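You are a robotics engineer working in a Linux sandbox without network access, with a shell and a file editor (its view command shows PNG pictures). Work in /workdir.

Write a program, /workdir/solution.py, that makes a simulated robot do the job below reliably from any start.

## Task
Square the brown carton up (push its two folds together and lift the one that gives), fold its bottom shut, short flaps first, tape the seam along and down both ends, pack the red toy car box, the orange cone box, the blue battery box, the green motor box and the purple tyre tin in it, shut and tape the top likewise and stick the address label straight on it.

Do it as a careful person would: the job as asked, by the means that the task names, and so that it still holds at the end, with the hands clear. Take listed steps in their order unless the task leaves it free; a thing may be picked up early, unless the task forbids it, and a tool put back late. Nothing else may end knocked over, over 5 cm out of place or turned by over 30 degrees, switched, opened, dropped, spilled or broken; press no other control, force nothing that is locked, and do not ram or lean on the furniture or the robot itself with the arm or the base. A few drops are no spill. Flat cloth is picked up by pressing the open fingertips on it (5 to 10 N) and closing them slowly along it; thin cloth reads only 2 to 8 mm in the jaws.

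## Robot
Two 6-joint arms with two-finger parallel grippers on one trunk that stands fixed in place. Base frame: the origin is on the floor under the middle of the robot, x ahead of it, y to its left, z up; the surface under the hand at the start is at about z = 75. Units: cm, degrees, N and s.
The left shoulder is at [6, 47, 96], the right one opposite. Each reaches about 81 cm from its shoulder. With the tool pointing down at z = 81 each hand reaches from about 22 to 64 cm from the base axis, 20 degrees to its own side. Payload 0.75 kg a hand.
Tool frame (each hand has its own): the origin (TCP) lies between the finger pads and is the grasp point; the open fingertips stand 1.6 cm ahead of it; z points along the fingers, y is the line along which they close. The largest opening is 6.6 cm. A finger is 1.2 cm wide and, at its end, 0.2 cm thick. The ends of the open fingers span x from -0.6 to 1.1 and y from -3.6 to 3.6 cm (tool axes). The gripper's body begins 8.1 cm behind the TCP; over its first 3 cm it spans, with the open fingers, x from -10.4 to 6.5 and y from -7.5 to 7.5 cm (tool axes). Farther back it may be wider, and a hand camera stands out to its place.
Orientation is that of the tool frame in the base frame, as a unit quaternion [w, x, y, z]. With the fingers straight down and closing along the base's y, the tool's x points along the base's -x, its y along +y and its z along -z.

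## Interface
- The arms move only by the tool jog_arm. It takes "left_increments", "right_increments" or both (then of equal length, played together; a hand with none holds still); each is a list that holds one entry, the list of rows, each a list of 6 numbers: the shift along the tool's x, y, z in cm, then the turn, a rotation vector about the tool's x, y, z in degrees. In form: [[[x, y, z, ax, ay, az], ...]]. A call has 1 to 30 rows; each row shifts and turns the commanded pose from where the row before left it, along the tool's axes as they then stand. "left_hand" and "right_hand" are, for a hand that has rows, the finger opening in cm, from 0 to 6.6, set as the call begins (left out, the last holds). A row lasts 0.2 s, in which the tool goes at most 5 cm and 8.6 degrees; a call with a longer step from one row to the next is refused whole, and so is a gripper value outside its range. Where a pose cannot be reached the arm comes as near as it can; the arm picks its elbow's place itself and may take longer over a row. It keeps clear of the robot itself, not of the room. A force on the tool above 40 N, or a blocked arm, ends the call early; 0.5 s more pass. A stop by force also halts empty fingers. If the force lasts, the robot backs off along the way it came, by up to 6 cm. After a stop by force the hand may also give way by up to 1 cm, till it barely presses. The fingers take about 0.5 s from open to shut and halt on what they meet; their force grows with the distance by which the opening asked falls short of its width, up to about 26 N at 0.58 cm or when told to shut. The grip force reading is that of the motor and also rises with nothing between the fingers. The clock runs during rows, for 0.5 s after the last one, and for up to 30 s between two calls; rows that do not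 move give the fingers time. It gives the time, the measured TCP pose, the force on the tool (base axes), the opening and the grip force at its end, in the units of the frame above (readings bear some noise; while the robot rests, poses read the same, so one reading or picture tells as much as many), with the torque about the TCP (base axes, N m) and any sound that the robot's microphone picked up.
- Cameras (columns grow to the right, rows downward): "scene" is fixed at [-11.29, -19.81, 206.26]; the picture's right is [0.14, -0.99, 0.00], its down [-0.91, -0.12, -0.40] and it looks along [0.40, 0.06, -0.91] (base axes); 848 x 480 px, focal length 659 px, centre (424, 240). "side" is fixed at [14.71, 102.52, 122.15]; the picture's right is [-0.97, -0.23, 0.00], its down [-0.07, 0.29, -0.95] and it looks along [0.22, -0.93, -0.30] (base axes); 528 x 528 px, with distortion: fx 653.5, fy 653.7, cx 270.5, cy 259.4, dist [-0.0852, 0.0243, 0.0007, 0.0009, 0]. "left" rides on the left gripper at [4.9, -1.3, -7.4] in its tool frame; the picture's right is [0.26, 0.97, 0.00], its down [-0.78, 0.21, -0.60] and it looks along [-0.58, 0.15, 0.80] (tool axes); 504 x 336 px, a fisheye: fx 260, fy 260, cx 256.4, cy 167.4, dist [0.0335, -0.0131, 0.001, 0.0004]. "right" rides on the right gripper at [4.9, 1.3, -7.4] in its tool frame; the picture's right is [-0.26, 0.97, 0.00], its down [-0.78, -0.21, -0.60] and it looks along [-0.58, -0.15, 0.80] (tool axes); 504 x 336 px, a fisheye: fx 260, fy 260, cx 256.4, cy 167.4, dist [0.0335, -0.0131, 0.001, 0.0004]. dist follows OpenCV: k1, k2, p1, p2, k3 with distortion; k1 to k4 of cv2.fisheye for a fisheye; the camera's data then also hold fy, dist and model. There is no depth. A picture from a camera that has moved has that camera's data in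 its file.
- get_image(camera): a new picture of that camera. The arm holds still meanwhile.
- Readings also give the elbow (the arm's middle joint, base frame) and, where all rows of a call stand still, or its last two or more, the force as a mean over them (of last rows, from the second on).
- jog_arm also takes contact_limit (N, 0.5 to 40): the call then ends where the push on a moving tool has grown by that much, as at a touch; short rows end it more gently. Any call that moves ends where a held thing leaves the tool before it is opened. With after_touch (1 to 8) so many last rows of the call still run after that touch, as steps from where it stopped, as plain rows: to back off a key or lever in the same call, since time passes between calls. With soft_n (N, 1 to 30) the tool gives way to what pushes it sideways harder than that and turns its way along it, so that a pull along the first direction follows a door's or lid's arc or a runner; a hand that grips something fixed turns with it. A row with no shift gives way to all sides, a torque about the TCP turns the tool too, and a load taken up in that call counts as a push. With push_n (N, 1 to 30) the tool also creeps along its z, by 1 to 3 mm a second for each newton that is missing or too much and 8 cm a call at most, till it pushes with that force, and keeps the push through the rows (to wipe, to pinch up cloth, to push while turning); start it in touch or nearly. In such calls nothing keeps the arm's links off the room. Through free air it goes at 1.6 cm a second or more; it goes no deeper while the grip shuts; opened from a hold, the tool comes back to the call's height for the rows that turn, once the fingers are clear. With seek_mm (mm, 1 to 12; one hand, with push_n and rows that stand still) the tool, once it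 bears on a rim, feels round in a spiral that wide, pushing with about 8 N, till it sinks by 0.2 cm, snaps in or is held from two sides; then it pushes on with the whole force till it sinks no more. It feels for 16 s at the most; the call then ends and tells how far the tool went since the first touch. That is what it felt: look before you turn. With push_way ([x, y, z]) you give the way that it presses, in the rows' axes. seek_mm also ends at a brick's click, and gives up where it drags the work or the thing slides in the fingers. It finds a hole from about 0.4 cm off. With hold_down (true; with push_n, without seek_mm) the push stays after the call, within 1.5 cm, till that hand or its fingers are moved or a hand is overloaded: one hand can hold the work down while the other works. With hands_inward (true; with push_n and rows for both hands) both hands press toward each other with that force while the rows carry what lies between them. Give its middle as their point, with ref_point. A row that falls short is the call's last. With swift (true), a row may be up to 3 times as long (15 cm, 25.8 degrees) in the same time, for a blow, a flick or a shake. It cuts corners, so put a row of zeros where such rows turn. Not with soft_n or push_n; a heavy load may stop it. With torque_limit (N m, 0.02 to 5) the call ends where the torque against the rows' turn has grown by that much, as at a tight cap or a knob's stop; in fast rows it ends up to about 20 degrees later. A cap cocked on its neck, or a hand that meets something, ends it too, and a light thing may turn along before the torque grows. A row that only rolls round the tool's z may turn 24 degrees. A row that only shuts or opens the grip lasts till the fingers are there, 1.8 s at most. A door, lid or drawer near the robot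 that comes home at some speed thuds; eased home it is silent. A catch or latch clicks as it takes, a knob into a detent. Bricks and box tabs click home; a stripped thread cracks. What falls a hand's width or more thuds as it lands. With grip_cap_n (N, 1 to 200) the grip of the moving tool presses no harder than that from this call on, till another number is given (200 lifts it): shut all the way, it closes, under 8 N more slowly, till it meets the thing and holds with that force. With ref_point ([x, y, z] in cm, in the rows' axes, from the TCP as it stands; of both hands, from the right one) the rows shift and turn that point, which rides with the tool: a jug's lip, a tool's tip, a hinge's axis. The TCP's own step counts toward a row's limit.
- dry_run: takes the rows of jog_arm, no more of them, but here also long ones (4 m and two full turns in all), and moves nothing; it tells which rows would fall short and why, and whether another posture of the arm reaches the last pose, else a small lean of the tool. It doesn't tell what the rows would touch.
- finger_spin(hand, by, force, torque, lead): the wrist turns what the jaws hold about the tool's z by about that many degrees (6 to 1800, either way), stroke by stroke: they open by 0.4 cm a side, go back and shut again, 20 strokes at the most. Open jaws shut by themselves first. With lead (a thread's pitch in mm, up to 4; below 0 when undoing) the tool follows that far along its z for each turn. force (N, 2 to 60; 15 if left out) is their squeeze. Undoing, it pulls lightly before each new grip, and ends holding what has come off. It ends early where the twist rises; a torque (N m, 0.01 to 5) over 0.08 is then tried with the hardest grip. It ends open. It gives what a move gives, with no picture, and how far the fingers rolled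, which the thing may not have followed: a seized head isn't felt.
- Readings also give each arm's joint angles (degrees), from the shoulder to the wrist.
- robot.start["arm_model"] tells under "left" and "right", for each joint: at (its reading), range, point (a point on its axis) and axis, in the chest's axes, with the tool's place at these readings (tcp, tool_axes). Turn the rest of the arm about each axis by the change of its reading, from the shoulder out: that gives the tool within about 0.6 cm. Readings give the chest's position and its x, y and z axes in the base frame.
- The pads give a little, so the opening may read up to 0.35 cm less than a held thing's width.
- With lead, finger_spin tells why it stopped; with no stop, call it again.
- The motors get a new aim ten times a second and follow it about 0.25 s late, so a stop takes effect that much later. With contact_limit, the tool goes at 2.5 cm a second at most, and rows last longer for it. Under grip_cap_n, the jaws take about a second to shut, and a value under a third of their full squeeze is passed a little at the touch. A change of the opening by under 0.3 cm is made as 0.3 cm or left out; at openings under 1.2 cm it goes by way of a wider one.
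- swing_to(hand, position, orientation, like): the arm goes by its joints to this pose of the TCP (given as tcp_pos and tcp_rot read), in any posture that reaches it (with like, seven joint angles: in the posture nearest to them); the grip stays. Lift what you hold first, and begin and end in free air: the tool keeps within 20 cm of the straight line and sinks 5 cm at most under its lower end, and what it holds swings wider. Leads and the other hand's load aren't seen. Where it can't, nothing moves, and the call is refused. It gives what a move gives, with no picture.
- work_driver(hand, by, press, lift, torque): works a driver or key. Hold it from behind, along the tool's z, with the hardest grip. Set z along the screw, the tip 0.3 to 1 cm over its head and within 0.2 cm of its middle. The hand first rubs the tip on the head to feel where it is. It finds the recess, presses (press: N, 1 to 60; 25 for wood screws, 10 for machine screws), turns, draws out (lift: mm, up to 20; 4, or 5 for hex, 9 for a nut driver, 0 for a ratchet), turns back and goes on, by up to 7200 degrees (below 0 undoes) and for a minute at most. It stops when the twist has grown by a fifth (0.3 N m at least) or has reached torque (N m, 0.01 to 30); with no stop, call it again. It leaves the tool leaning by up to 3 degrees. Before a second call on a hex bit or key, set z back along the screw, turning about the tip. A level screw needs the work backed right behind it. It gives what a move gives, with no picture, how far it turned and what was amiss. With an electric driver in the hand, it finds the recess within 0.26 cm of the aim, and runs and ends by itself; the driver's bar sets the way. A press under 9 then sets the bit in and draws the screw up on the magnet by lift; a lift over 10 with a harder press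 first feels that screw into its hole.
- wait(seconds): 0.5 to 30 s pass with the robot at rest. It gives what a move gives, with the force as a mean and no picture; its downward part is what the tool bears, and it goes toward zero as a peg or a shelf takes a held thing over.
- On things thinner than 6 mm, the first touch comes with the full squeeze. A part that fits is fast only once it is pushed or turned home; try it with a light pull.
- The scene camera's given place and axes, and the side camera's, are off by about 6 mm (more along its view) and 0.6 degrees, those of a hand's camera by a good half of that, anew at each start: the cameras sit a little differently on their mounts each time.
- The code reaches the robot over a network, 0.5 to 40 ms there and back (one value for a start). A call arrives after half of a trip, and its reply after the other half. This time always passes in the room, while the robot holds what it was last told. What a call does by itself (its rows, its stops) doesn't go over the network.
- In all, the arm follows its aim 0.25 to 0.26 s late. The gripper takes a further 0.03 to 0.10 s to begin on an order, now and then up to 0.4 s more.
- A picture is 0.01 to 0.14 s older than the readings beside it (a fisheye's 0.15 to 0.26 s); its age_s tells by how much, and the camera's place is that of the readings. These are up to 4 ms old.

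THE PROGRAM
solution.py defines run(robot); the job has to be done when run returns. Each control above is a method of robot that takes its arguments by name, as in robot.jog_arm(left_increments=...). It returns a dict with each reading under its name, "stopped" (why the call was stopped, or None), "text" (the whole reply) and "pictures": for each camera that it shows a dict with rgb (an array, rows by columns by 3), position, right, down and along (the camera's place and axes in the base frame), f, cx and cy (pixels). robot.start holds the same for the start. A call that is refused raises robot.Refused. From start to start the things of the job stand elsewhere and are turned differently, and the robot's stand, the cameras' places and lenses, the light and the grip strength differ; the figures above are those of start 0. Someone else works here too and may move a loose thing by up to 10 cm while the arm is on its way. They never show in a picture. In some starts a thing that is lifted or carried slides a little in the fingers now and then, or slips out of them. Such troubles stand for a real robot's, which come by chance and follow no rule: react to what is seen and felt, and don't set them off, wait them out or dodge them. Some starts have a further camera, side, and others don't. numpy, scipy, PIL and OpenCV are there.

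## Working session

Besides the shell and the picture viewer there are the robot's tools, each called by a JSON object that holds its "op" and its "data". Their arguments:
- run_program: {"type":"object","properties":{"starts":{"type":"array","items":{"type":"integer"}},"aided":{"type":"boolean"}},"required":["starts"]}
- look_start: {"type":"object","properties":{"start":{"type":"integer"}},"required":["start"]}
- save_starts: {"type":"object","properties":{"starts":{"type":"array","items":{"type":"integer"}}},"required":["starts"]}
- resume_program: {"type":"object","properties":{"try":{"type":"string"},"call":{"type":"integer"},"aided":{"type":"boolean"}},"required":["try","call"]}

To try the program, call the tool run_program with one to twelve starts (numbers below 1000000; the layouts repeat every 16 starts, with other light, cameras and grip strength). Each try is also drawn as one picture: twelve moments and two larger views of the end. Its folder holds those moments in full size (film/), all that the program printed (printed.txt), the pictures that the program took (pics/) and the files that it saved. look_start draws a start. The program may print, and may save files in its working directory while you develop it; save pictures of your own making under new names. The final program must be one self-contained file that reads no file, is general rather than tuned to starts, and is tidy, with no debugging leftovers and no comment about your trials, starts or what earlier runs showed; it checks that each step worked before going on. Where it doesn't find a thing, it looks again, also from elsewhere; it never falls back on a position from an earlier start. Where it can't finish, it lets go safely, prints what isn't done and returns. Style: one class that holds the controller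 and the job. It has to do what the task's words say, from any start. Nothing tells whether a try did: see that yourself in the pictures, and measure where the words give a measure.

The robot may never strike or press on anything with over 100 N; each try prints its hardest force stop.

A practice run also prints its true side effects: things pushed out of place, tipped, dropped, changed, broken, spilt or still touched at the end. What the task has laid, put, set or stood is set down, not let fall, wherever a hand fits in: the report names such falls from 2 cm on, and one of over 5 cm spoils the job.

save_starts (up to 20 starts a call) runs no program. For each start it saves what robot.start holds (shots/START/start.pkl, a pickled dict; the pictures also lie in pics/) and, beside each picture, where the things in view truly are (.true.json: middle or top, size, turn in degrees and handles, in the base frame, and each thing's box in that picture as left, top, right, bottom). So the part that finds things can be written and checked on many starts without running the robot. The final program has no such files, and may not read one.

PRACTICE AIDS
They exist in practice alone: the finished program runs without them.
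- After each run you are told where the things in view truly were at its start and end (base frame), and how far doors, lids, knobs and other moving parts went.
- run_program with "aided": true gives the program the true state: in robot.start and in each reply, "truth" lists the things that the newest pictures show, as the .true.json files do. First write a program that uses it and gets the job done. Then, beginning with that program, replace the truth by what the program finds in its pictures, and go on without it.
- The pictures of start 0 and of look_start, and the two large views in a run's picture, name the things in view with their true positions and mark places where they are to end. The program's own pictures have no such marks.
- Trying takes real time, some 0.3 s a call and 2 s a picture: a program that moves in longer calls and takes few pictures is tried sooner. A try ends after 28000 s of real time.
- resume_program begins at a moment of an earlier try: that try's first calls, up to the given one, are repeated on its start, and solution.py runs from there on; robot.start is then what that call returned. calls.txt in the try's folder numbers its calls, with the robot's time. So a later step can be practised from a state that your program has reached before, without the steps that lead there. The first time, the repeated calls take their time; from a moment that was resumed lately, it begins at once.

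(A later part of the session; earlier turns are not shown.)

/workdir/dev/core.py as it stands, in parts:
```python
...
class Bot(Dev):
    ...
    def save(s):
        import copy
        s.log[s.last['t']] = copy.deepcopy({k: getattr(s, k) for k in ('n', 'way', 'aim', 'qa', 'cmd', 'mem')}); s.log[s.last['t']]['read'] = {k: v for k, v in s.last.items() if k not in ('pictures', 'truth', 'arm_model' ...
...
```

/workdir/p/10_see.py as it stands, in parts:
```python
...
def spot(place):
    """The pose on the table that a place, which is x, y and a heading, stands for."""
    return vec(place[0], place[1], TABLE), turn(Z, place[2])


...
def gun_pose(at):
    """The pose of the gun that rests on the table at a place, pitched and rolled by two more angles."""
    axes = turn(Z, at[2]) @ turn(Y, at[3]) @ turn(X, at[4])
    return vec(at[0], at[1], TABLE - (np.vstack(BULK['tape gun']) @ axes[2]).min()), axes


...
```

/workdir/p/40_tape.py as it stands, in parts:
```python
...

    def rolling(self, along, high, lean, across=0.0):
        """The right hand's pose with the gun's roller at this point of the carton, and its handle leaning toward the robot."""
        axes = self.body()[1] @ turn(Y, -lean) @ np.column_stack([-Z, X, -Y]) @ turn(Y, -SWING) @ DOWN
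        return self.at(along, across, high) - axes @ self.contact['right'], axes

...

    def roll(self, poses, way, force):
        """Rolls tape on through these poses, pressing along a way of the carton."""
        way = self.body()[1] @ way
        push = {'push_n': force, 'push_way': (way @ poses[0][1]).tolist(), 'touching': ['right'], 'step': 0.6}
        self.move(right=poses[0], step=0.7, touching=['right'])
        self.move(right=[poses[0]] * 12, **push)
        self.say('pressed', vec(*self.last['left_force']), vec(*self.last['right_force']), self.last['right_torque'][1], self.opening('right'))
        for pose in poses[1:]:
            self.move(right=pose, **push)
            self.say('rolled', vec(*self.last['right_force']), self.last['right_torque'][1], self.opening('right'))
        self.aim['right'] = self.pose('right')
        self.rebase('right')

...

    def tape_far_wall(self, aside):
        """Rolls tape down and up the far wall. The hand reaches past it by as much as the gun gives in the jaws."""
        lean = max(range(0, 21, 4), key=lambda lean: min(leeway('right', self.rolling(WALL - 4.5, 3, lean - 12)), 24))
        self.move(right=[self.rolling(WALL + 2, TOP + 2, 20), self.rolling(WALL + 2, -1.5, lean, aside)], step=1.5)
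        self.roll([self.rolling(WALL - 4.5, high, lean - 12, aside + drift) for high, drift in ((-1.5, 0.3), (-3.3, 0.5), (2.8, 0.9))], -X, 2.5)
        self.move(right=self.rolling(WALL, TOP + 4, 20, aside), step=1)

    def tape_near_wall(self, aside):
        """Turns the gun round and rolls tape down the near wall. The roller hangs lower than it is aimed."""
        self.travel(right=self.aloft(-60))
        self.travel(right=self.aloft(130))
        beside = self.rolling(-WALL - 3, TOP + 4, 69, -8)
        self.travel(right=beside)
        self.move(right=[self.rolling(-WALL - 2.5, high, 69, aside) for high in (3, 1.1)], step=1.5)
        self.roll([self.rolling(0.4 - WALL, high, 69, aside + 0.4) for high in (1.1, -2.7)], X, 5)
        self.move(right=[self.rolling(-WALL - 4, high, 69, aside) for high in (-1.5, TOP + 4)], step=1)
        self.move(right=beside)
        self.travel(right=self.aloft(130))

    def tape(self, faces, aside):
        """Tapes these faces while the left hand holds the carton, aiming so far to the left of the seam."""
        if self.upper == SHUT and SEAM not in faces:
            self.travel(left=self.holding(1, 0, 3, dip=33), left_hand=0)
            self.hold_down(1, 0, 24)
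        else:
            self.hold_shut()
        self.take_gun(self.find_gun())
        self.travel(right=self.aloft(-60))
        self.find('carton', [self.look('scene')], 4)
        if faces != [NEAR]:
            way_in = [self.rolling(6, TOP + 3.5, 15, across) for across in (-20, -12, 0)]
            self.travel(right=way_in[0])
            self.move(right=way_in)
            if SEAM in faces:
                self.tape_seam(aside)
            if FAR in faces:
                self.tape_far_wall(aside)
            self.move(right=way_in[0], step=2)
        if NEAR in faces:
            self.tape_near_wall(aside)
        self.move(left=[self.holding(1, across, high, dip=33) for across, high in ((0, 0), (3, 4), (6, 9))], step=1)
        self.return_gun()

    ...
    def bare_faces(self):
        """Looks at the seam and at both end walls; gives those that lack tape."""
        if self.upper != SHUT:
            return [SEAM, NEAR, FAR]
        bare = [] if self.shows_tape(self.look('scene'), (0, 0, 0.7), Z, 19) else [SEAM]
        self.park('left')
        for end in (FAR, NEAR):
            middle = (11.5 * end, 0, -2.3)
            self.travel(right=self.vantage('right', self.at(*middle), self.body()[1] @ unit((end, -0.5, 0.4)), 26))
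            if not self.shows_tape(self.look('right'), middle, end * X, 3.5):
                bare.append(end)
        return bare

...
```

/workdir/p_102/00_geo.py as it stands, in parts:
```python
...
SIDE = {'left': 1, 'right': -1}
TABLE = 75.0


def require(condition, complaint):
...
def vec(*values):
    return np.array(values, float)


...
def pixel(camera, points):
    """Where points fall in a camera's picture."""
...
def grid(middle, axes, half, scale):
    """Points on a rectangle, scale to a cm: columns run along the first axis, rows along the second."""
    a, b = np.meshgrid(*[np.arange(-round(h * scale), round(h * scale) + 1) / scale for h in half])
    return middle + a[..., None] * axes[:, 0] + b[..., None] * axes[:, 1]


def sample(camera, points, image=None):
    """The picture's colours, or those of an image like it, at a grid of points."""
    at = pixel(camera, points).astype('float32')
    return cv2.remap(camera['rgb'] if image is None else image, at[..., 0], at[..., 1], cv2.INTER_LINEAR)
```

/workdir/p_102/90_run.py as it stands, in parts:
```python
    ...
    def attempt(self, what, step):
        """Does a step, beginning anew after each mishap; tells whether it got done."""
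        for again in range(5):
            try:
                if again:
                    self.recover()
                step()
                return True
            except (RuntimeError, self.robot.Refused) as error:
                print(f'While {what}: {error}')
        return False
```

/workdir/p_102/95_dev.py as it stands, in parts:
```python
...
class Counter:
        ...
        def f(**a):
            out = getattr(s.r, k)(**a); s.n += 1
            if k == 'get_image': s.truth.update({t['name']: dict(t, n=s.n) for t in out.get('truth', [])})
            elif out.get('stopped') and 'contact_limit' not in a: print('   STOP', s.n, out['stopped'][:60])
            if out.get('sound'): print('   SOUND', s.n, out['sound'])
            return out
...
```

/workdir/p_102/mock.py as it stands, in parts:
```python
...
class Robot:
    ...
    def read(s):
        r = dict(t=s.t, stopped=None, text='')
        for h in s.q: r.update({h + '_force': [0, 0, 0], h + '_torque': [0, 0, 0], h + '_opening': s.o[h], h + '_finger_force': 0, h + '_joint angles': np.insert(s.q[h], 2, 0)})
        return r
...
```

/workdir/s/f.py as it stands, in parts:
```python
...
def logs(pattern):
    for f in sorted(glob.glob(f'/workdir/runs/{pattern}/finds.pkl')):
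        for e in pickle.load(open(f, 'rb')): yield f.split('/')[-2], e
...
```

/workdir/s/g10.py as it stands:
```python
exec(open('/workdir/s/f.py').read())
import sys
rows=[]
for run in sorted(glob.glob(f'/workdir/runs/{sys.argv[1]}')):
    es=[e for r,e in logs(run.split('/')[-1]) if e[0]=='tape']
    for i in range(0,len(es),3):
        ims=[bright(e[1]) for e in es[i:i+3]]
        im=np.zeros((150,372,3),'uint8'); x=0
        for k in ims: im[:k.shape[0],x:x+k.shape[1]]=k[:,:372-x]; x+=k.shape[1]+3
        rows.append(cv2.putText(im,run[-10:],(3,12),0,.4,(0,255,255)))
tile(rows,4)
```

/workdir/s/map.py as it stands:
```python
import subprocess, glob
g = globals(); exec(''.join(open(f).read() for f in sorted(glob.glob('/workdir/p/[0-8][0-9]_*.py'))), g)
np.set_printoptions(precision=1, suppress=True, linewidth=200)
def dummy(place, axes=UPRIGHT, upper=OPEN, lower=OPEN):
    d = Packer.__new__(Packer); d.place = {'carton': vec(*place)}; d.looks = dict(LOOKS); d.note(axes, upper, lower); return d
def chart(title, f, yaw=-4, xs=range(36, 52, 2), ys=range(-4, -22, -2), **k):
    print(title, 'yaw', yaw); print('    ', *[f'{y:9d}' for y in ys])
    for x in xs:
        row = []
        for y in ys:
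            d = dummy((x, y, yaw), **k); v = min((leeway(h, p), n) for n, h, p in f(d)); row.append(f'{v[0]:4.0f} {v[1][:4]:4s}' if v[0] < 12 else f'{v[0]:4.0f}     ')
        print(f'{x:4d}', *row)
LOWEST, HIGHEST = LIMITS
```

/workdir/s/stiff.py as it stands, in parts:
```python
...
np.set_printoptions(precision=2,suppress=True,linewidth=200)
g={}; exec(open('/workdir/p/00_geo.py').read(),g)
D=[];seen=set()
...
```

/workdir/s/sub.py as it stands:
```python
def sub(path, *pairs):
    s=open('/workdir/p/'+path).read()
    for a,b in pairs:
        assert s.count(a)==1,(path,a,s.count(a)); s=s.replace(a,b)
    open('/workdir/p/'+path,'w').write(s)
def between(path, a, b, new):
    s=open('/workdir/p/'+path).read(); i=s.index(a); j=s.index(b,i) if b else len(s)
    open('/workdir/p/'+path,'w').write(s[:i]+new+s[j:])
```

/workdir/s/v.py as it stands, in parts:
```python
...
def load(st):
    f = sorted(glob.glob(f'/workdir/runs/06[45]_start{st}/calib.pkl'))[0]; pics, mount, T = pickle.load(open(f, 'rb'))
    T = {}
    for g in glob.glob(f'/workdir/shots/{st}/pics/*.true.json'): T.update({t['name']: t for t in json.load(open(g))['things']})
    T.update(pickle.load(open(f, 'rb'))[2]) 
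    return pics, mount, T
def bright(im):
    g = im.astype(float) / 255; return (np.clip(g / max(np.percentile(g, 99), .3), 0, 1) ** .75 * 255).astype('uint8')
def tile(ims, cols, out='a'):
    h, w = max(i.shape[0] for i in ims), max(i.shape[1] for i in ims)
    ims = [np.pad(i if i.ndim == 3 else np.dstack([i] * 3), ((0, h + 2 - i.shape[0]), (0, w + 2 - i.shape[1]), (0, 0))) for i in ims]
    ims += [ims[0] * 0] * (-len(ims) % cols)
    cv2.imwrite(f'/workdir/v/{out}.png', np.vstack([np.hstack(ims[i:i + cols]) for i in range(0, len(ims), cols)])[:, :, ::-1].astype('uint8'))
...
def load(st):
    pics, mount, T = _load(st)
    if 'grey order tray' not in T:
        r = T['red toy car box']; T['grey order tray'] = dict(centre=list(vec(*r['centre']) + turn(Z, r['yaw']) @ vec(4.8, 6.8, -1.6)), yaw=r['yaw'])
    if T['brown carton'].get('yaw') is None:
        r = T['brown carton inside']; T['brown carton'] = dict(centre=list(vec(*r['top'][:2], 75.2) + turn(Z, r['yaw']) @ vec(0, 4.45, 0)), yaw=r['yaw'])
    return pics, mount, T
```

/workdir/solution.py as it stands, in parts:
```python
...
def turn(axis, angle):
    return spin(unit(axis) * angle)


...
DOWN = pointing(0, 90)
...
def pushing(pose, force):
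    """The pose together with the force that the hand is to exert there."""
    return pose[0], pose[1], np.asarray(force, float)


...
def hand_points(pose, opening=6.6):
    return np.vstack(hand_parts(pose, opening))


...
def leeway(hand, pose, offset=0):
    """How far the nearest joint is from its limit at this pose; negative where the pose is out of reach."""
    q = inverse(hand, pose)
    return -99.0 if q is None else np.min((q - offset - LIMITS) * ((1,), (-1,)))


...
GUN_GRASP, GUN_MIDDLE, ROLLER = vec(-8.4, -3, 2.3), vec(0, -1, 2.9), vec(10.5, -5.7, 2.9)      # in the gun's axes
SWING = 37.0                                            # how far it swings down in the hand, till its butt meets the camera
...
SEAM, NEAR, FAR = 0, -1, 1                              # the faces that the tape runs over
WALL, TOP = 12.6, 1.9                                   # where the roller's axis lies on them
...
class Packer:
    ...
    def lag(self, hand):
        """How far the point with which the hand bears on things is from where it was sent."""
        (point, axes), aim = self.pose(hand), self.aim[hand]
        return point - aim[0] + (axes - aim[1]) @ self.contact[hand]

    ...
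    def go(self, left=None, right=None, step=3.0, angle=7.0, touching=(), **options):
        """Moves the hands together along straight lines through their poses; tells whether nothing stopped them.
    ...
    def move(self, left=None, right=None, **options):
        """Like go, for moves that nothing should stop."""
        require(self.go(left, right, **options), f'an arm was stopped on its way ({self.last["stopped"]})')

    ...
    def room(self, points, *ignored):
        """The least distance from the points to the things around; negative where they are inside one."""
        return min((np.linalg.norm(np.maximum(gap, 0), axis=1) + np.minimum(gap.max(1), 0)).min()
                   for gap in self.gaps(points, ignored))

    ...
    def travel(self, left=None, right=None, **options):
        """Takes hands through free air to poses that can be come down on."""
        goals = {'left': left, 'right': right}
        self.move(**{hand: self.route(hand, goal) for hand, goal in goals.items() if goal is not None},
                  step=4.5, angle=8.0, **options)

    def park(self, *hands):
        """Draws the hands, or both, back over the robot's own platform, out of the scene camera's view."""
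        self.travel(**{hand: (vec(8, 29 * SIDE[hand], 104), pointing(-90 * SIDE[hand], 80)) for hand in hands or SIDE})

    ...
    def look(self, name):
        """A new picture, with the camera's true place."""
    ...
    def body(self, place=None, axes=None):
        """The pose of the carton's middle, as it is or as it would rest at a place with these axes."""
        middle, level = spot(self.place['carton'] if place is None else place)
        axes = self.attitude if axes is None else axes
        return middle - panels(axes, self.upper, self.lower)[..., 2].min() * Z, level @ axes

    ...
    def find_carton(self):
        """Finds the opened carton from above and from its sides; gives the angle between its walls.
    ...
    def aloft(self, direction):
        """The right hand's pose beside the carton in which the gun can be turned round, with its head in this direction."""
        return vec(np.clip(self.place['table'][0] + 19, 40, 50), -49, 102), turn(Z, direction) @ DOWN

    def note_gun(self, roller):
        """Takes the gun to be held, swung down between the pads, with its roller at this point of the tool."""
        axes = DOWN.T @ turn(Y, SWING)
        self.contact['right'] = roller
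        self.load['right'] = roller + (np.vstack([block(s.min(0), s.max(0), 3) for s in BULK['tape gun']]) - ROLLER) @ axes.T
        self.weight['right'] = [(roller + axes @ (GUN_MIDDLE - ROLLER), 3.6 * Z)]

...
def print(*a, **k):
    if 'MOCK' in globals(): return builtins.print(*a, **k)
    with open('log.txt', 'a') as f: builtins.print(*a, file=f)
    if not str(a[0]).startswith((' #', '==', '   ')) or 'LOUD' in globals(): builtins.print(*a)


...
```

```bash
cd /workdir && cat s/f.py; cat > /tmp/t.py <<'EOF'
exec(open('/workdir/s/f.py').read())
ims=[]
for run in ('108_start5','102_start2','102_start0'):
  for r,e in logs(run):
    if e[0]=='tape gun':
        v=e[3][-1]; m,a=spot(e[1])
        pl=grid(m+a@vec(6,-2,3),a,(10,8),28)
        im=bright(sample(v,pl)[::-1].copy())
        ims.append(im); break
tile(ims,3)
EOF
python /tmp/t.py
```

```text
import pickle, time
exec(open('/workdir/s/map.py').read())
exec(open('/workdir/s/v.py').read().split("def bright")[1].join(["def bright", ""]).split("TOP =")[0])
def logs(pattern):
    for f in sorted(glob.glob(f'/workdir/runs/{pattern}/finds.pkl')):
        for e in pickle.load(open(f, 'rb')): yield f.split('/')[-2], e
def ready(views, gains):
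    for v in views: v['tint'] = tint(v['rgb'], gains[v['name']])
    return views
def draw(seen, solids, colour=None, pad=25):
    im = bright(seen['rgb']) if colour is None else np.dstack([((likeness(seen, colour) + 1) * 127).astype('uint8')] * 3)
    P = pixel(seen, np.vstack(solids)); lo = np.maximum(P.min(0) - pad, 0).astype(int); hi = np.minimum(P.max(0) + pad, im.shape[1::-1]).astype(int)
    k = 330 / max(hi - lo); im = cv2.resize(np.ascontiguousarray(im[lo[1]:hi[1], lo[0]:hi[0]]), None, fx=k, fy=k, interpolation=cv2.INTER_CUBIC)
    for s in solids:
        if len(s) == 4: s = np.vstack([np.linspace(s[i], s[j], 8) for i, j in ((0, 1), (1, 3), (3, 2), (2, 0))]); p = pixel(seen, s)
        else: p = cv2.convexHull(pixel(seen, s).astype('float32'))[:, 0]
        cv2.polylines(im, [np.round(((p - lo + .5) * k - .5) * 8).astype('int32')], True, (0, 255, 255), 1, cv2.LINE_AA, 3)
    return im
```

View /workdir/v/a.png

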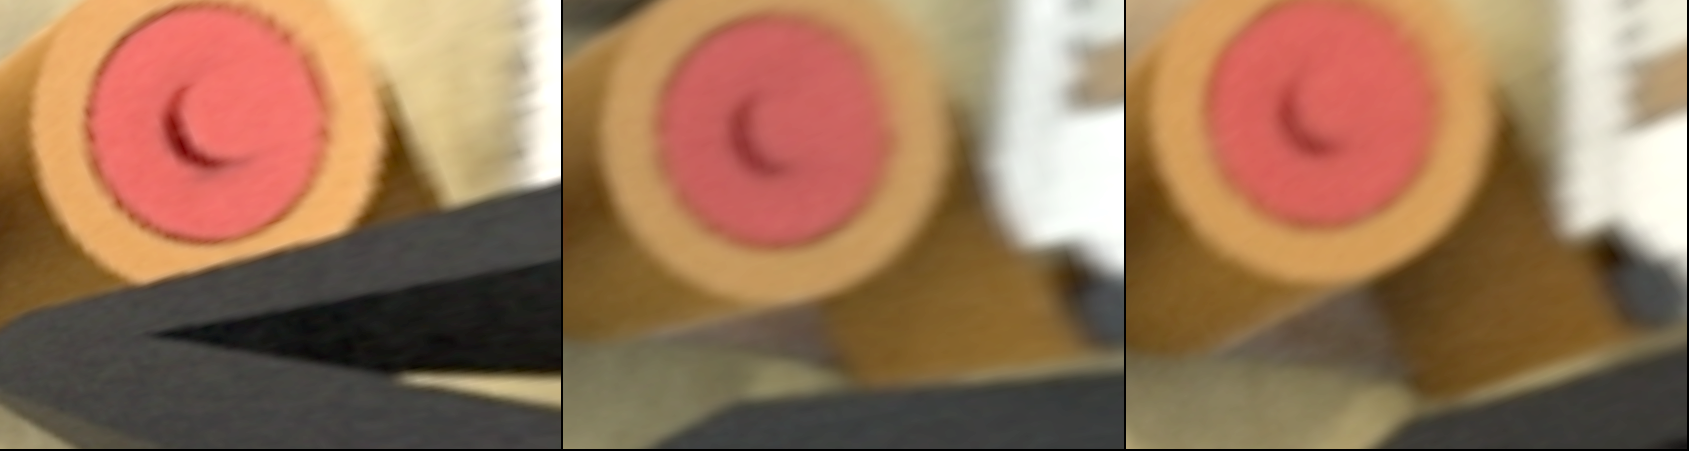

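```bash
cd /workdir && grep -E "^(19[0-9]|20[0-9]) " runs/108_start5/calls.txt | cut -c1-40 | tr '\n' ';'; cat > /tmp/t.py <<'EOF'
exec(open('/workdir/s/f.py').read())
ims=[]
for run in ('105_start5','102_start2','104_start5'):
  for r,e in logs(run):
    if e[0]=='fallen' and (run!='104_start5' or abs(e[1][4])>90):
        at=e[1]; m,a=gun_pose(at)
        for v in e[2][1:]:
            c=pixel(v,m+a@vec(7,-4,3)).astype(int); 
            im=cv2.getRectSubPix(bright(v['rgb']),(110,110),tuple(map(float,c)))
            ims.append(cv2.resize(im,None,fx=4,fy=4,interpolation=cv2.INTER_CUBIC))
        break
tile(ims,3)
EOF
python /tmp/t.py
```

```text
190 366.1 s jog_arm;191 367.6 s jog_arm;192 370.6 s jog_arm;193 370.6 s get_image;194 371.9 s jog_arm;195 371.9 s get_image;196 374.7 s jog_arm;197 374.7 s get_image;198 377.0 s jog_arm;199 379.7 s jog_arm;200 382.7 s jog_arm;201 389.3 s jog_arm;202 395.3 s jog_arm;203 397.4 s jog_arm;204 398.9 s jog_arm;205 401.9 s jog_arm;206 401.9 s get_image;207 403.8 s jog_arm;208 403.8 s get_image;209 407.2 s jog_arm;
```

View /workdir/v/a.png

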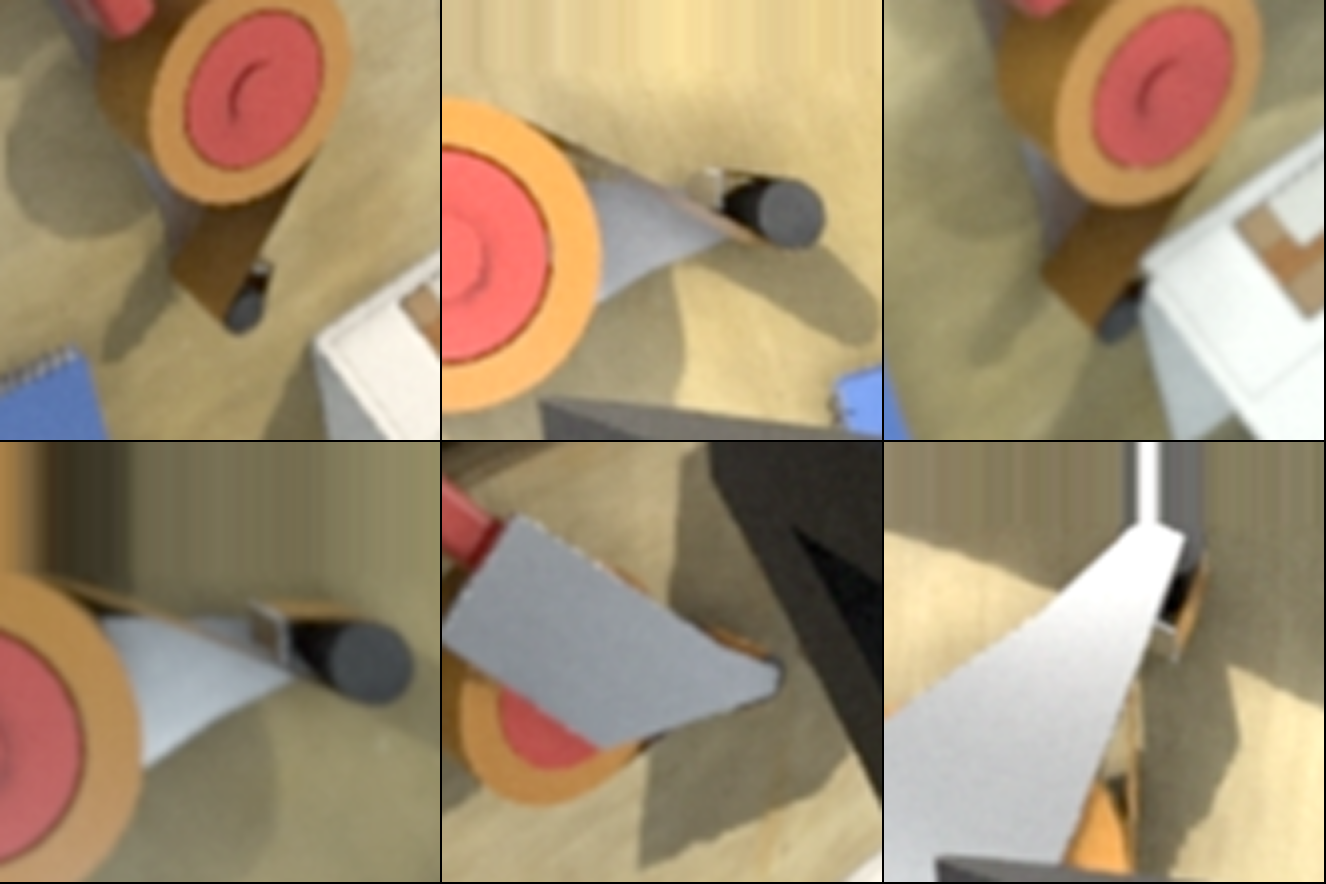

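```bash
cd /workdir && p/b 4 && cat >> solution.py <<'EOF'
LAST = 4
def PATCH(s):
    s.index = 4
    s.note_gun(DOWN.T @ turn(Y, SWING) @ (ROLLER - GUN_GRASP)); s.weight['right'] = []; s.load['right'] = np.zeros((0, 3))
    s.park('left'); s.travel(right=s.aloft(0), right_hand=2.2); s.travel(right=s.aloft(130))
    def pose(high, lean, roll):
        axes = s.body()[1] @ turn(X, -roll) @ turn(Y, -lean) @ np.column_stack([-Z, X, -Y]) @ turn(Y, -SWING) @ DOWN
        return s.at(-WALL, 0, high - 7.7) - axes @ s.contact['right'], axes
    s.travel(right=pose(10, 70, 0))
    for lean, roll in ((70, 0), (76, 0), (82, 0), (82, 15)):
        s.move(right=pose(10, lean, roll))
        a = s.sent['right']; rows = [np.r_[a[1].T @ (-0.6 * Z), 0, 0, 0].tolist()] * 30
        r = s.robot.dry_run(right_increments=[rows])
        print(lean, roll, r['text'][:330], [round(s.room(hand_points(pose(h, lean, roll), 2.2), 'carton'), 1) for h in (0, -2.5)], round(leeway('right', pose(-2.5, lean, roll))))
    s.move(right=pose(6, 82, 0))
    for h in np.arange(4, -5, -1):
        ok = s.go(right=pose(h, 82, 0), step=0.6, touching=['right']); print(h, ok, s.lag('right'), s.last['right_force'])
        if s.lag('right')[2] > 1.2 or not ok: break
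    s.look('scene'); s.look('side') if 0 else 0
EOF
```

```text
(no output)
```

{"op": "resume_program", "data": {"try": "102_start5", "call": 146}}

```text
start 5: the program ran to its end; ended at 309 s after 21 calls; force stops 0; side effects: none; picture: runs/109_start5/film.png
truly, at the start (base frame, cm): brown carton middle [46.0, -13.6, 75.2], turned -85.0 degrees; red toy car box middle [37.7, 19.3, 77.2], turned -90.0 degrees; brown carton inside top [41.5, -14.0, 82.8], turned -85.0 degrees; orange cone box middle [45.1, 19.7, 77.0], turned -90.0 degrees; blue battery box middle [52.0, 16.5, 77.2], turned -90.0 degrees; green motor box middle [46.1, 8.5, 76.9], turned -90.0 degrees; purple tyre tin middle [38.1, 8.1, 77.2], turned -90.0 degrees; address label middle [62.8, 7.4, 82.5], turned -91.0 degrees; grey order tray middle [44.5, 14.5, 75.6], turned -90.0 degrees; brown carton left bottom flap middle [37.2, -10.9, 75.8], turned to 0.0 degrees (shut 90.0, open 0.0); brown carton front bottom flap middle [37.1, -14.4, 75.2], turned to 0.0 degrees (shut 90.0, open 0.0); brown carton left wall middle [45.7, -10.1, 75.8], turned to 2.0 degrees (shut 90.0, open 0.0); brown carton back bottom flap middle [38.5, -29.3, 76.1], turned to 0.0 degrees (shut 90.0, open 0.0); label feeder middle [65.4, 7.3, 78.7], turned -91.0 degrees; brown carton right bottom flap middle [39.2, -32.8, 75.4], turned to -0.0 degrees (shut 90.0, open 0.0); brown carton back wall middle [47.3, -28.5, 76.1], turned to 178.0 degrees (shut 90.0, open 0.0)
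truly, at the end (base frame, cm): brown carton middle [42.5, -3.8, 87.6], turned 165.0 degrees; red toy car box middle [37.7, 19.3, 77.2], turned -90.0 degrees; brown carton inside top [40.5, -11.2, 92.1], turned 165.0 degrees; orange cone box middle [45.1, 19.7, 77.0], turned -90.0 degrees; blue battery box middle [52.0, 16.5, 77.2], turned -90.0 degrees; green motor box middle [46.1, 8.5, 76.9], turned -90.0 degrees; purple tyre tin middle [38.1, 8.1, 77.2], turned -90.0 degrees; address label middle [62.8, 7.4, 82.5], turned -91.0 degrees; brown carton right wall middle [29.6, -8.3, 87.6], turned to 88.9 degrees (shut 90.0, open 0.0); brown carton right top flap middle [29.6, -8.2, 79.2], turned to -0.0 degrees (shut 90.0, open 0.0); brown carton right bottom flap middle [33.2, -9.3, 92.5], turned to 87.2 degrees (shut 90.0, open 0.0); brown carton back bottom flap middle [38.8, -16.2, 95.6], turned to 41.1 degrees (shut 90.0, open 0.0); brown carton front bottom flap middle [42.0, -5.8, 96.0], turned to 31.6 degrees (shut 90.0, open 0.0); brown carton back wall middle [38.2, -18.6, 87.6], turned to 91.1 degrees (shut 90.0, open 0.0); brown carton back top flap middle [38.2, -18.5, 78.8], turned to 1.5 degrees (shut 90.0, open 0.0); brown carton front top flap middle [42.5, -3.9, 78.8], turned to 0.8 degrees (shut 90.0, open 0.0)
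truly, parts that move: brown carton left bottom flap turns from 90 (shut) to 0 (open) degrees: 0 at the start, 0 to 86.4 on the way, 86.4 at the end; brown carton front bottom flap turns from 90 (shut) to 0 (open) degrees: 0 at the start, 0 to 31.6 on the way, 31.6 at the end; brown carton left wall turns from 90 (shut) to 0 (open) degrees: 2 at the start, 2 to 88.9 on the way, 88.9 at the end; brown carton back bottom flap turns from 90 (shut) to 0 (open) degrees: 0 at the start, 0 to 41.1 on the way, 41.1 at the end; brown carton right bottom flap turns from 90 (shut) to 0 (open) degrees: -0 at the start, -0 to 87.2 on the way, 87.2 at the end; brown carton back wall turns from 90 (shut) to 0 (open) degrees: 178 at the start, 91.1 to 178 on the way, 91.1 at the end; brown carton back top flap turns from 90 (shut) to 0 (open) degrees: 1.5 at the start, 1.5 to 1.5 on the way, 1.5 at the end; brown carton front top flap turns from 90 (shut) to 0 (open) degrees: 0.8 at the start, 0.8 to 0.8 on the way, 0.8 at the end
from 102_start5/state_146.pkl
70 0 right hand would fall short: row 26, 27, 28, 29, 30 (row 26: the arm would meet the robot's body; short by 0.4 cm and 0.0 degrees; no clear posture reaches the last pose from here; it does with the tool turned by [-17.0, 23.0, 9.0] degrees about the base axes) [np.float64(4.1), np.float64(1.6)] 46
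76 0 right hand would fall short: row 20, 21, 22, 23, 24, 25, 26, 27, 28, 29, 30 (row 20: the arm would meet the robot's body; short by 0.5 cm and 0.0 degrees; no clear posture reaches the last pose from here) [np.float64(1.8), np.float64(-0.7)] 40
82 0 right hand would fall short: row 17, 18, 19, 20, 21, 22, 23, 24, 25, 26, 27, 28, 29, 30 (row 17: the arm would meet the robot's body; short by 0.6 cm and 0.0 degrees; no clear posture reaches the last pose from here) [np.float64(-0.4), np.float64(-2.9)] 34
82 15 right hand would fall short: row 22, 23, 24, 25, 26, 27, 28, 29, 30 (row 22: the arm would meet the robot's body; short by 0.6 cm and 0.0 degrees; no clear posture reaches the last pose from here) [np.float64(1.3), np.float64(-1.2)] 39
4 True [ 0.  -0.4 -0.1] [0.7, -3.0, 2.2]
3 True [-0.  -0.3  0. ] [1.9, -3.7, 2.6]
2 True [-0.1 -0.1  0.1] [1.9, -4.5, 3.2]
1 True [-0.2  0.   0.1] [1.5, -4.7, 3.5]
0 True [-0.2  0.   0.5] [0.7, -4.8, 4.4]
-1 True [-0.2  0.1  1.5] [1.8, -4.3, 3.6]
ALL DONE
```

```bash
cd /workdir
cat > /tmp/e.py <<'EOF'
exec(open('s/sub.py').read())
between('40_tape.py', '    def tape_far_wall(self, aside):', '    def tape(self, faces, aside):', '''    def tape_far_wall(self, aside):
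        """Rolls tape down and up the far wall. The hand reaches past it by as much as the gun gives in the jaws."""
        lean = max(range(0, 21, 4), key=lambda lean: min(leeway('right', self.rolling(WALL - 4.5, 3, lean - 12)), 24))
        self.move(right=[self.rolling(WALL + 2, TOP + 2, 20), self.rolling(WALL + 2, -1.5, lean, aside)], step=1.5)
        self.roll([self.rolling(WALL - 4.4, high, lean - 12, aside) for high in (-0.5, -2.9, 3)], -X, 2.5, 6)
        self.move(right=self.rolling(WALL, TOP + 4, 20, aside), step=1)

    def tape_near_wall(self, aside):
        """Turns the gun round and rolls tape down the near wall.

        The gun lies nearly level, so that the push does not twist it, and is rolled a little to clear the platform.
        """
        def pose(out, high, across=aside):
            return self.rolling(-WALL - out, high, 77, across, 10)

        self.travel(right=self.aloft(-60))
        self.travel(right=self.aloft(130))
        self.travel(right=pose(3, TOP + 4, -8))
        self.move(right=[pose(2.5, 3), pose(2.5, 0.8)], step=1.5)
        self.roll([pose(0, 0.8), pose(0, -2.9)], X, 6.5, 5)
        self.move(right=[pose(4, -1.5), pose(4, TOP + 4), pose(3, TOP + 4, -8)], step=1.5)
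        self.travel(right=self.aloft(130))

''')
sub('40_tape.py',
('def rolling(self, along, high, lean, across=0.0):','def rolling(self, along, high, lean, across=0.0, roll=0):'),
('axes = self.body()[1] @ turn(Y, -lean) @','axes = self.body()[1] @ turn(X, -roll) @ turn(Y, -lean) @'),
('def roll(self, poses, way, force):','def roll(self, poses, way, force, outset=0):'),
("""        push = {'push_n': force,""","""        poses = [pushing(pose, outset * way) for pose in poses]
        push = {'push_n': force,"""))
EOF
python /tmp/e.py && p/b 4 && cat >> solution.py <<'EOF'
LAST = 4
def PATCH(s):
    s.index = 4
    s.tape([SEAM, NEAR, FAR], 0); s.find_carton(); print(s.bare_faces())
EOF
```

```text
(no output)
```

{"op": "resume_program", "data": {"try": "102_start5", "call": 146, "aided": true}}

```text
start 5: the program ran to its end; ended at 458 s after 86 calls; force stops 0; side effects: none; picture: runs/110_start5/film.png
truly, at the start (base frame, cm): brown carton middle [46.0, -13.6, 75.2], turned -85.0 degrees; red toy car box middle [37.7, 19.3, 77.2], turned -90.0 degrees; brown carton inside top [41.5, -14.0, 82.8], turned -85.0 degrees; orange cone box middle [45.1, 19.7, 77.0], turned -90.0 degrees; blue battery box middle [52.0, 16.5, 77.2], turned -90.0 degrees; green motor box middle [46.1, 8.5, 76.9], turned -90.0 degrees; purple tyre tin middle [38.1, 8.1, 77.2], turned -90.0 degrees; address label middle [62.8, 7.4, 82.5], turned -91.0 degrees; grey order tray middle [44.5, 14.5, 75.6], turned -90.0 degrees; brown carton left bottom flap middle [37.2, -10.9, 75.8], turned to 0.0 degrees (shut 90.0, open 0.0); brown carton front bottom flap middle [37.1, -14.4, 75.2], turned to 0.0 degrees (shut 90.0, open 0.0); brown carton left wall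 middle [45.7, -10.1, 75.8], turned to 2.0 degrees (shut 90.0, open 0.0); brown carton back bottom flap middle [38.5, -29.3, 76.1], turned to 0.0 degrees (shut 90.0, open 0.0); label feeder middle [65.4, 7.3, 78.7], turned -91.0 degrees; brown carton right bottom flap middle [39.2, -32.8, 75.4], turned to -0.0 degrees (shut 90.0, open 0.0); brown carton back wall middle [47.3, -28.5, 76.1], turned to 178.0 degrees (shut 90.0, open 0.0)
truly, at the end (base frame, cm): brown carton middle [42.6, -3.6, 87.6], turned 165.0 degrees; red toy car box middle [37.7, 19.3, 77.2], turned -90.0 degrees; brown carton inside top [40.5, -11.0, 92.1], turned 165.0 degrees; orange cone box middle [45.1, 19.7, 77.0], turned -90.0 degrees; blue battery box middle [52.0, 16.5, 77.2], turned -90.0 degrees; green motor box middle [46.1, 8.5, 76.9], turned -90.0 degrees; purple tyre tin middle [38.1, 8.1, 77.2], turned -90.0 degrees; address label middle [62.8, 7.4, 82.5], turned -91.0 degrees; brown carton right wall middle [29.6, -8.0, 87.6], turned to 89.2 degrees (shut 90.0, open 0.0); brown carton right bottom flap middle [33.3, -9.0, 92.3], turned to 90.0 degrees (shut 90.0, open 0.0); brown carton right top flap middle [29.6, -8.0, 79.2], turned to -0.0 degrees (shut 90.0, open 0.0); brown carton back bottom flap middle [39.3, -14.7, 92.7], turned to 90.3 degrees (shut 90.0, open 0.0); brown carton back wall middle [38.3, -18.3, 87.6], turned to 90.8 degrees (shut 90.0, open 0.0); brown carton front bottom flap middle [41.5, -7.3, 92.7], turned to 90.3 degrees (shut 90.0, open 0.0); brown carton back top flap middle [38.3, -18.3, 78.8], turned to 0.5 degrees (shut 90.0, open 0.0); brown carton left bottom flap middle [47.5, -12.9, 92.3], turned to 90.0 degrees (shut 90.0, open 0.0)
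truly, parts that move: brown carton left bottom flap turns from 90 (shut) to 0 (open) degrees: 0 at the start, 0 to 90.1 on the way, 90 at the end; brown carton front bottom flap turns from 90 (shut) to 0 (open) degrees: 0 at the start, 0 to 90.4 on the way, 90.3 at the end; brown carton left wall turns from 90 (shut) to 0 (open) degrees: 2 at the start, 2 to 89.3 on the way, 89.2 at the end; brown carton back bottom flap turns from 90 (shut) to 0 (open) degrees: 0 at the start, 0 to 90.3 on the way, 90.3 at the end; brown carton right bottom flap turns from 90 (shut) to 0 (open) degrees: -0 at the start, -0 to 90.1 on the way, 90 at the end; brown carton back wall turns from 90 (shut) to 0 (open) degrees: 178 at the start, 90.7 to 178 on the way, 90.8 at the end; brown carton back top flap turns from 90 (shut) to 0 (open) degrees: 1.5 at the start, 0.5 to 1.5 on the way, 0.5 at the end; brown carton front top flap turns from 90 (shut) to 0 (open) degrees: 0.8 at the start, 0.8 to 3.2 on the way, 2.1 at the end
from 102_start5/state_146.pkl
[]
ALL DONE
```

```bash
cd /workdir; s/r 110 "pressed|rolled| tape " | tail -8
```

```text
 #192 pressed [-0.2 -0.1 30.1] [ 6.9 -2.  -6.4] -1.65 2.7 l[-0.6 -0.  -0.8] r[-0.3 -0.6 -1.5] C[42.6, -3.5, 87.6] 165.0 roller[13.  -0.3 -3.4] lean [ 2.8 -0.8] swing 37.3 off[-0.1  5.1  0.5]
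 #194 rolled [17.8  0.8 -0.9] -1.25 2.7 l[-0.6 -0.  -0.8] r[-0.2 -0.5  0. ] C[42.6, -3.5, 87.6] 165.0 roller[13.  -0.3 -4.3] lean [ 3.5 -0.6] swing 36.8 off[-0.3  5.1  0.4]
 #196 rolled [ 6.4 -4.1 -9. ] -1.93 2.86 l[-0.6 -0.  -0.8] r[-0.8 -0.6 -1.9] C[42.6, -3.5, 87.6] 165.0 roller[12.9 -0.3 -0.3] lean [ 5.2 -0.8] swing 37.3 off[-0.1  5.5  0.5]
 #205 pressed [ 2.4 -1.9 29.2] [-8.2  6.5 -8. ] 1.01 2.18 l[-0.5  0.  -0.8] r[-0.8  0.4 -0.3] C[42.6, -3.5, 87.6] 165.0 roller[-12.6   0.7  -0.1] lean [75.8  0.1] swing 38.4 off[-0.4 -0.2  1.1]
 #207 rolled [-10.1   3.1  -0.9] 1.1 2.18 l[-0.5  0.  -0.8] r[-0.8  0.4 -0.1] C[42.6, -3.5, 87.6] 165.0 roller[-12.6   0.8  -3.6] lean [75.9  0. ] swing 38.7 off[-0.3 -0.2  1.2]
 #225 tape 0.74 0.79 l[-0. -0. -0.] r[0.1 0.1 0.1]  
 #229 tape 0.28 0.66 l[ 0.2  0.4 -0.2] r[0.2 0.1 0.2]  
 #232 tape 1.01 1.02 l[ 0.3  0.5 -0.2] r[-0.1 -0.1  0.2]  
```

```bash
cd /workdir && python s/g10.py '110*'; python - <<'EOF'
from PIL import Image
im=Image.open('v/a.png').crop((0,0,372,150)).resize((744,300)); im.save('v/a.png')
EOF
```

```text
(no output)
```

View /workdir/v/a.png

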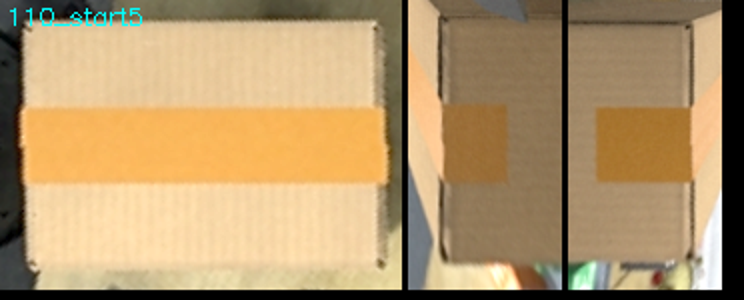

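```bash
cd /workdir && cat > /tmp/e.py <<'EOF'
exec(open('s/sub.py').read())
sub('40_tape.py',
("self.roll([self.rolling(WALL - 4.4, high, lean - 12, aside) for high in (-0.5, -2.9, 3)], -X, 2.5, 6)",
 "self.roll([self.rolling(WALL - 4.1, high, lean - 12, aside) for high in (-1, -4.2, 3.3)], -X, 2, 4)"),
("high, 77, across, 10)", "high, 75, across, 13)"),
("self.roll([pose(0, 0.8), pose(0, -2.9)], X, 6.5, 5)", "self.roll([pose(0, 0.8), pose(0, -3.9)], X, 6.5, 5)"),
("[pose(4, -1.5), pose(4, TOP + 4)", "[pose(4, -2.5), pose(4, TOP + 4)"),
("middle = (11.5 * end, 0, -2.3)", "middle = (11.5 * end, 0, -2.65)"),
("end * X, 3.5):", "end * X, 4.5):"))
sub('90_run.py', ("for again in range(5):", "for again in range(TRIES):"))
sub('00_geo.py', ("TABLE = 75.0\n", "TABLE = 75.0\nTRIES = 5                                               # of each step\n"))
EOF
python /tmp/e.py && p/b && N=10 timeout 560 python p/mock.py 0 2 12 15 2>&1 | grep -v "box\|tin"; echo "TRIES = 3" >> solution.py; cp -r p p_110
```

```text
4 ing its bottom lim=((6.2,r,5,1387),12) arms=((2.2,1350),2) room=((-3.8,r,1219,tabl),15) speed=((-11.3,r,1375),0)
5 urning it over lim=((8.3,r,5,1003),0) arms=((14.6,1047),12) room=((0.6,r,1003,plat),2) speed=((-11.5,r,1000),0)
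11 g its top shut lim=((15.2,l,1,1121),0) arms=((0.6,1132),12) room=((2.7,l,1121,plat),2) speed=((-11.8,l,1111),12)
12 taping its top lim=((10.0,l,1,1338),15) arms=((2.4,1350),12) room=((-3.8,r,1219,tabl),15) speed=((-10.9,r,1436),15)
13 g the label on lim=((14.3,l,1,1610),0) arms=((0.3,1609),0) room=((1.2,l,1618,plat),2) speed=((-10.0,l,1574),2)
time 1059
```

```bash
cd /workdir && sed -n '1219p;1387p' solution.py; python -c "
import pickle; P=pickle.load(open('s/places.pkl','rb'))
for i in range(16): print(i, P[i]['table'][0], P[i]['tape gun'].round(0), (P[i]['tape gun'][0]-P[i]['table'][0]).round())"
```

```text
        self.move(right=shifted(self.on_gun(place, SWING), 5 * Z), step=1)
        self.travel(right=pose(3, TOP + 4, -8))
0 21.75 [ 47. -50.  -8.] 25.0
1 28.5 [ 57. -40.  -7.] 29.0
2 19.0 [ 45. -37.   6.] 26.0
3 23.5 [ 50. -41.  13.] 26.0
4 23.5 [ 50. -41.  23.] 27.0
5 28.5 [ 52. -46.   1.] 24.0
6 23.0 [ 48. -45.  -8.] 25.0
7 23.0 [ 52. -41.  -8.] 29.0
8 20.0 [ 42. -41. -12.] 22.0
9 28.75 [ 56. -43. -19.] 27.0
10 28.75 [ 55. -50.  -7.] 26.0
11 18.5 [ 46. -38.   8.] 28.0
12 34.0 [ 57. -45. -10.] 23.0
13 23.25 [ 53. -46.  -2.] 29.0
14 24.0 [ 49. -43. -13.] 25.0
15 23.25 [ 53. -53.  -6.] 30.0
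```

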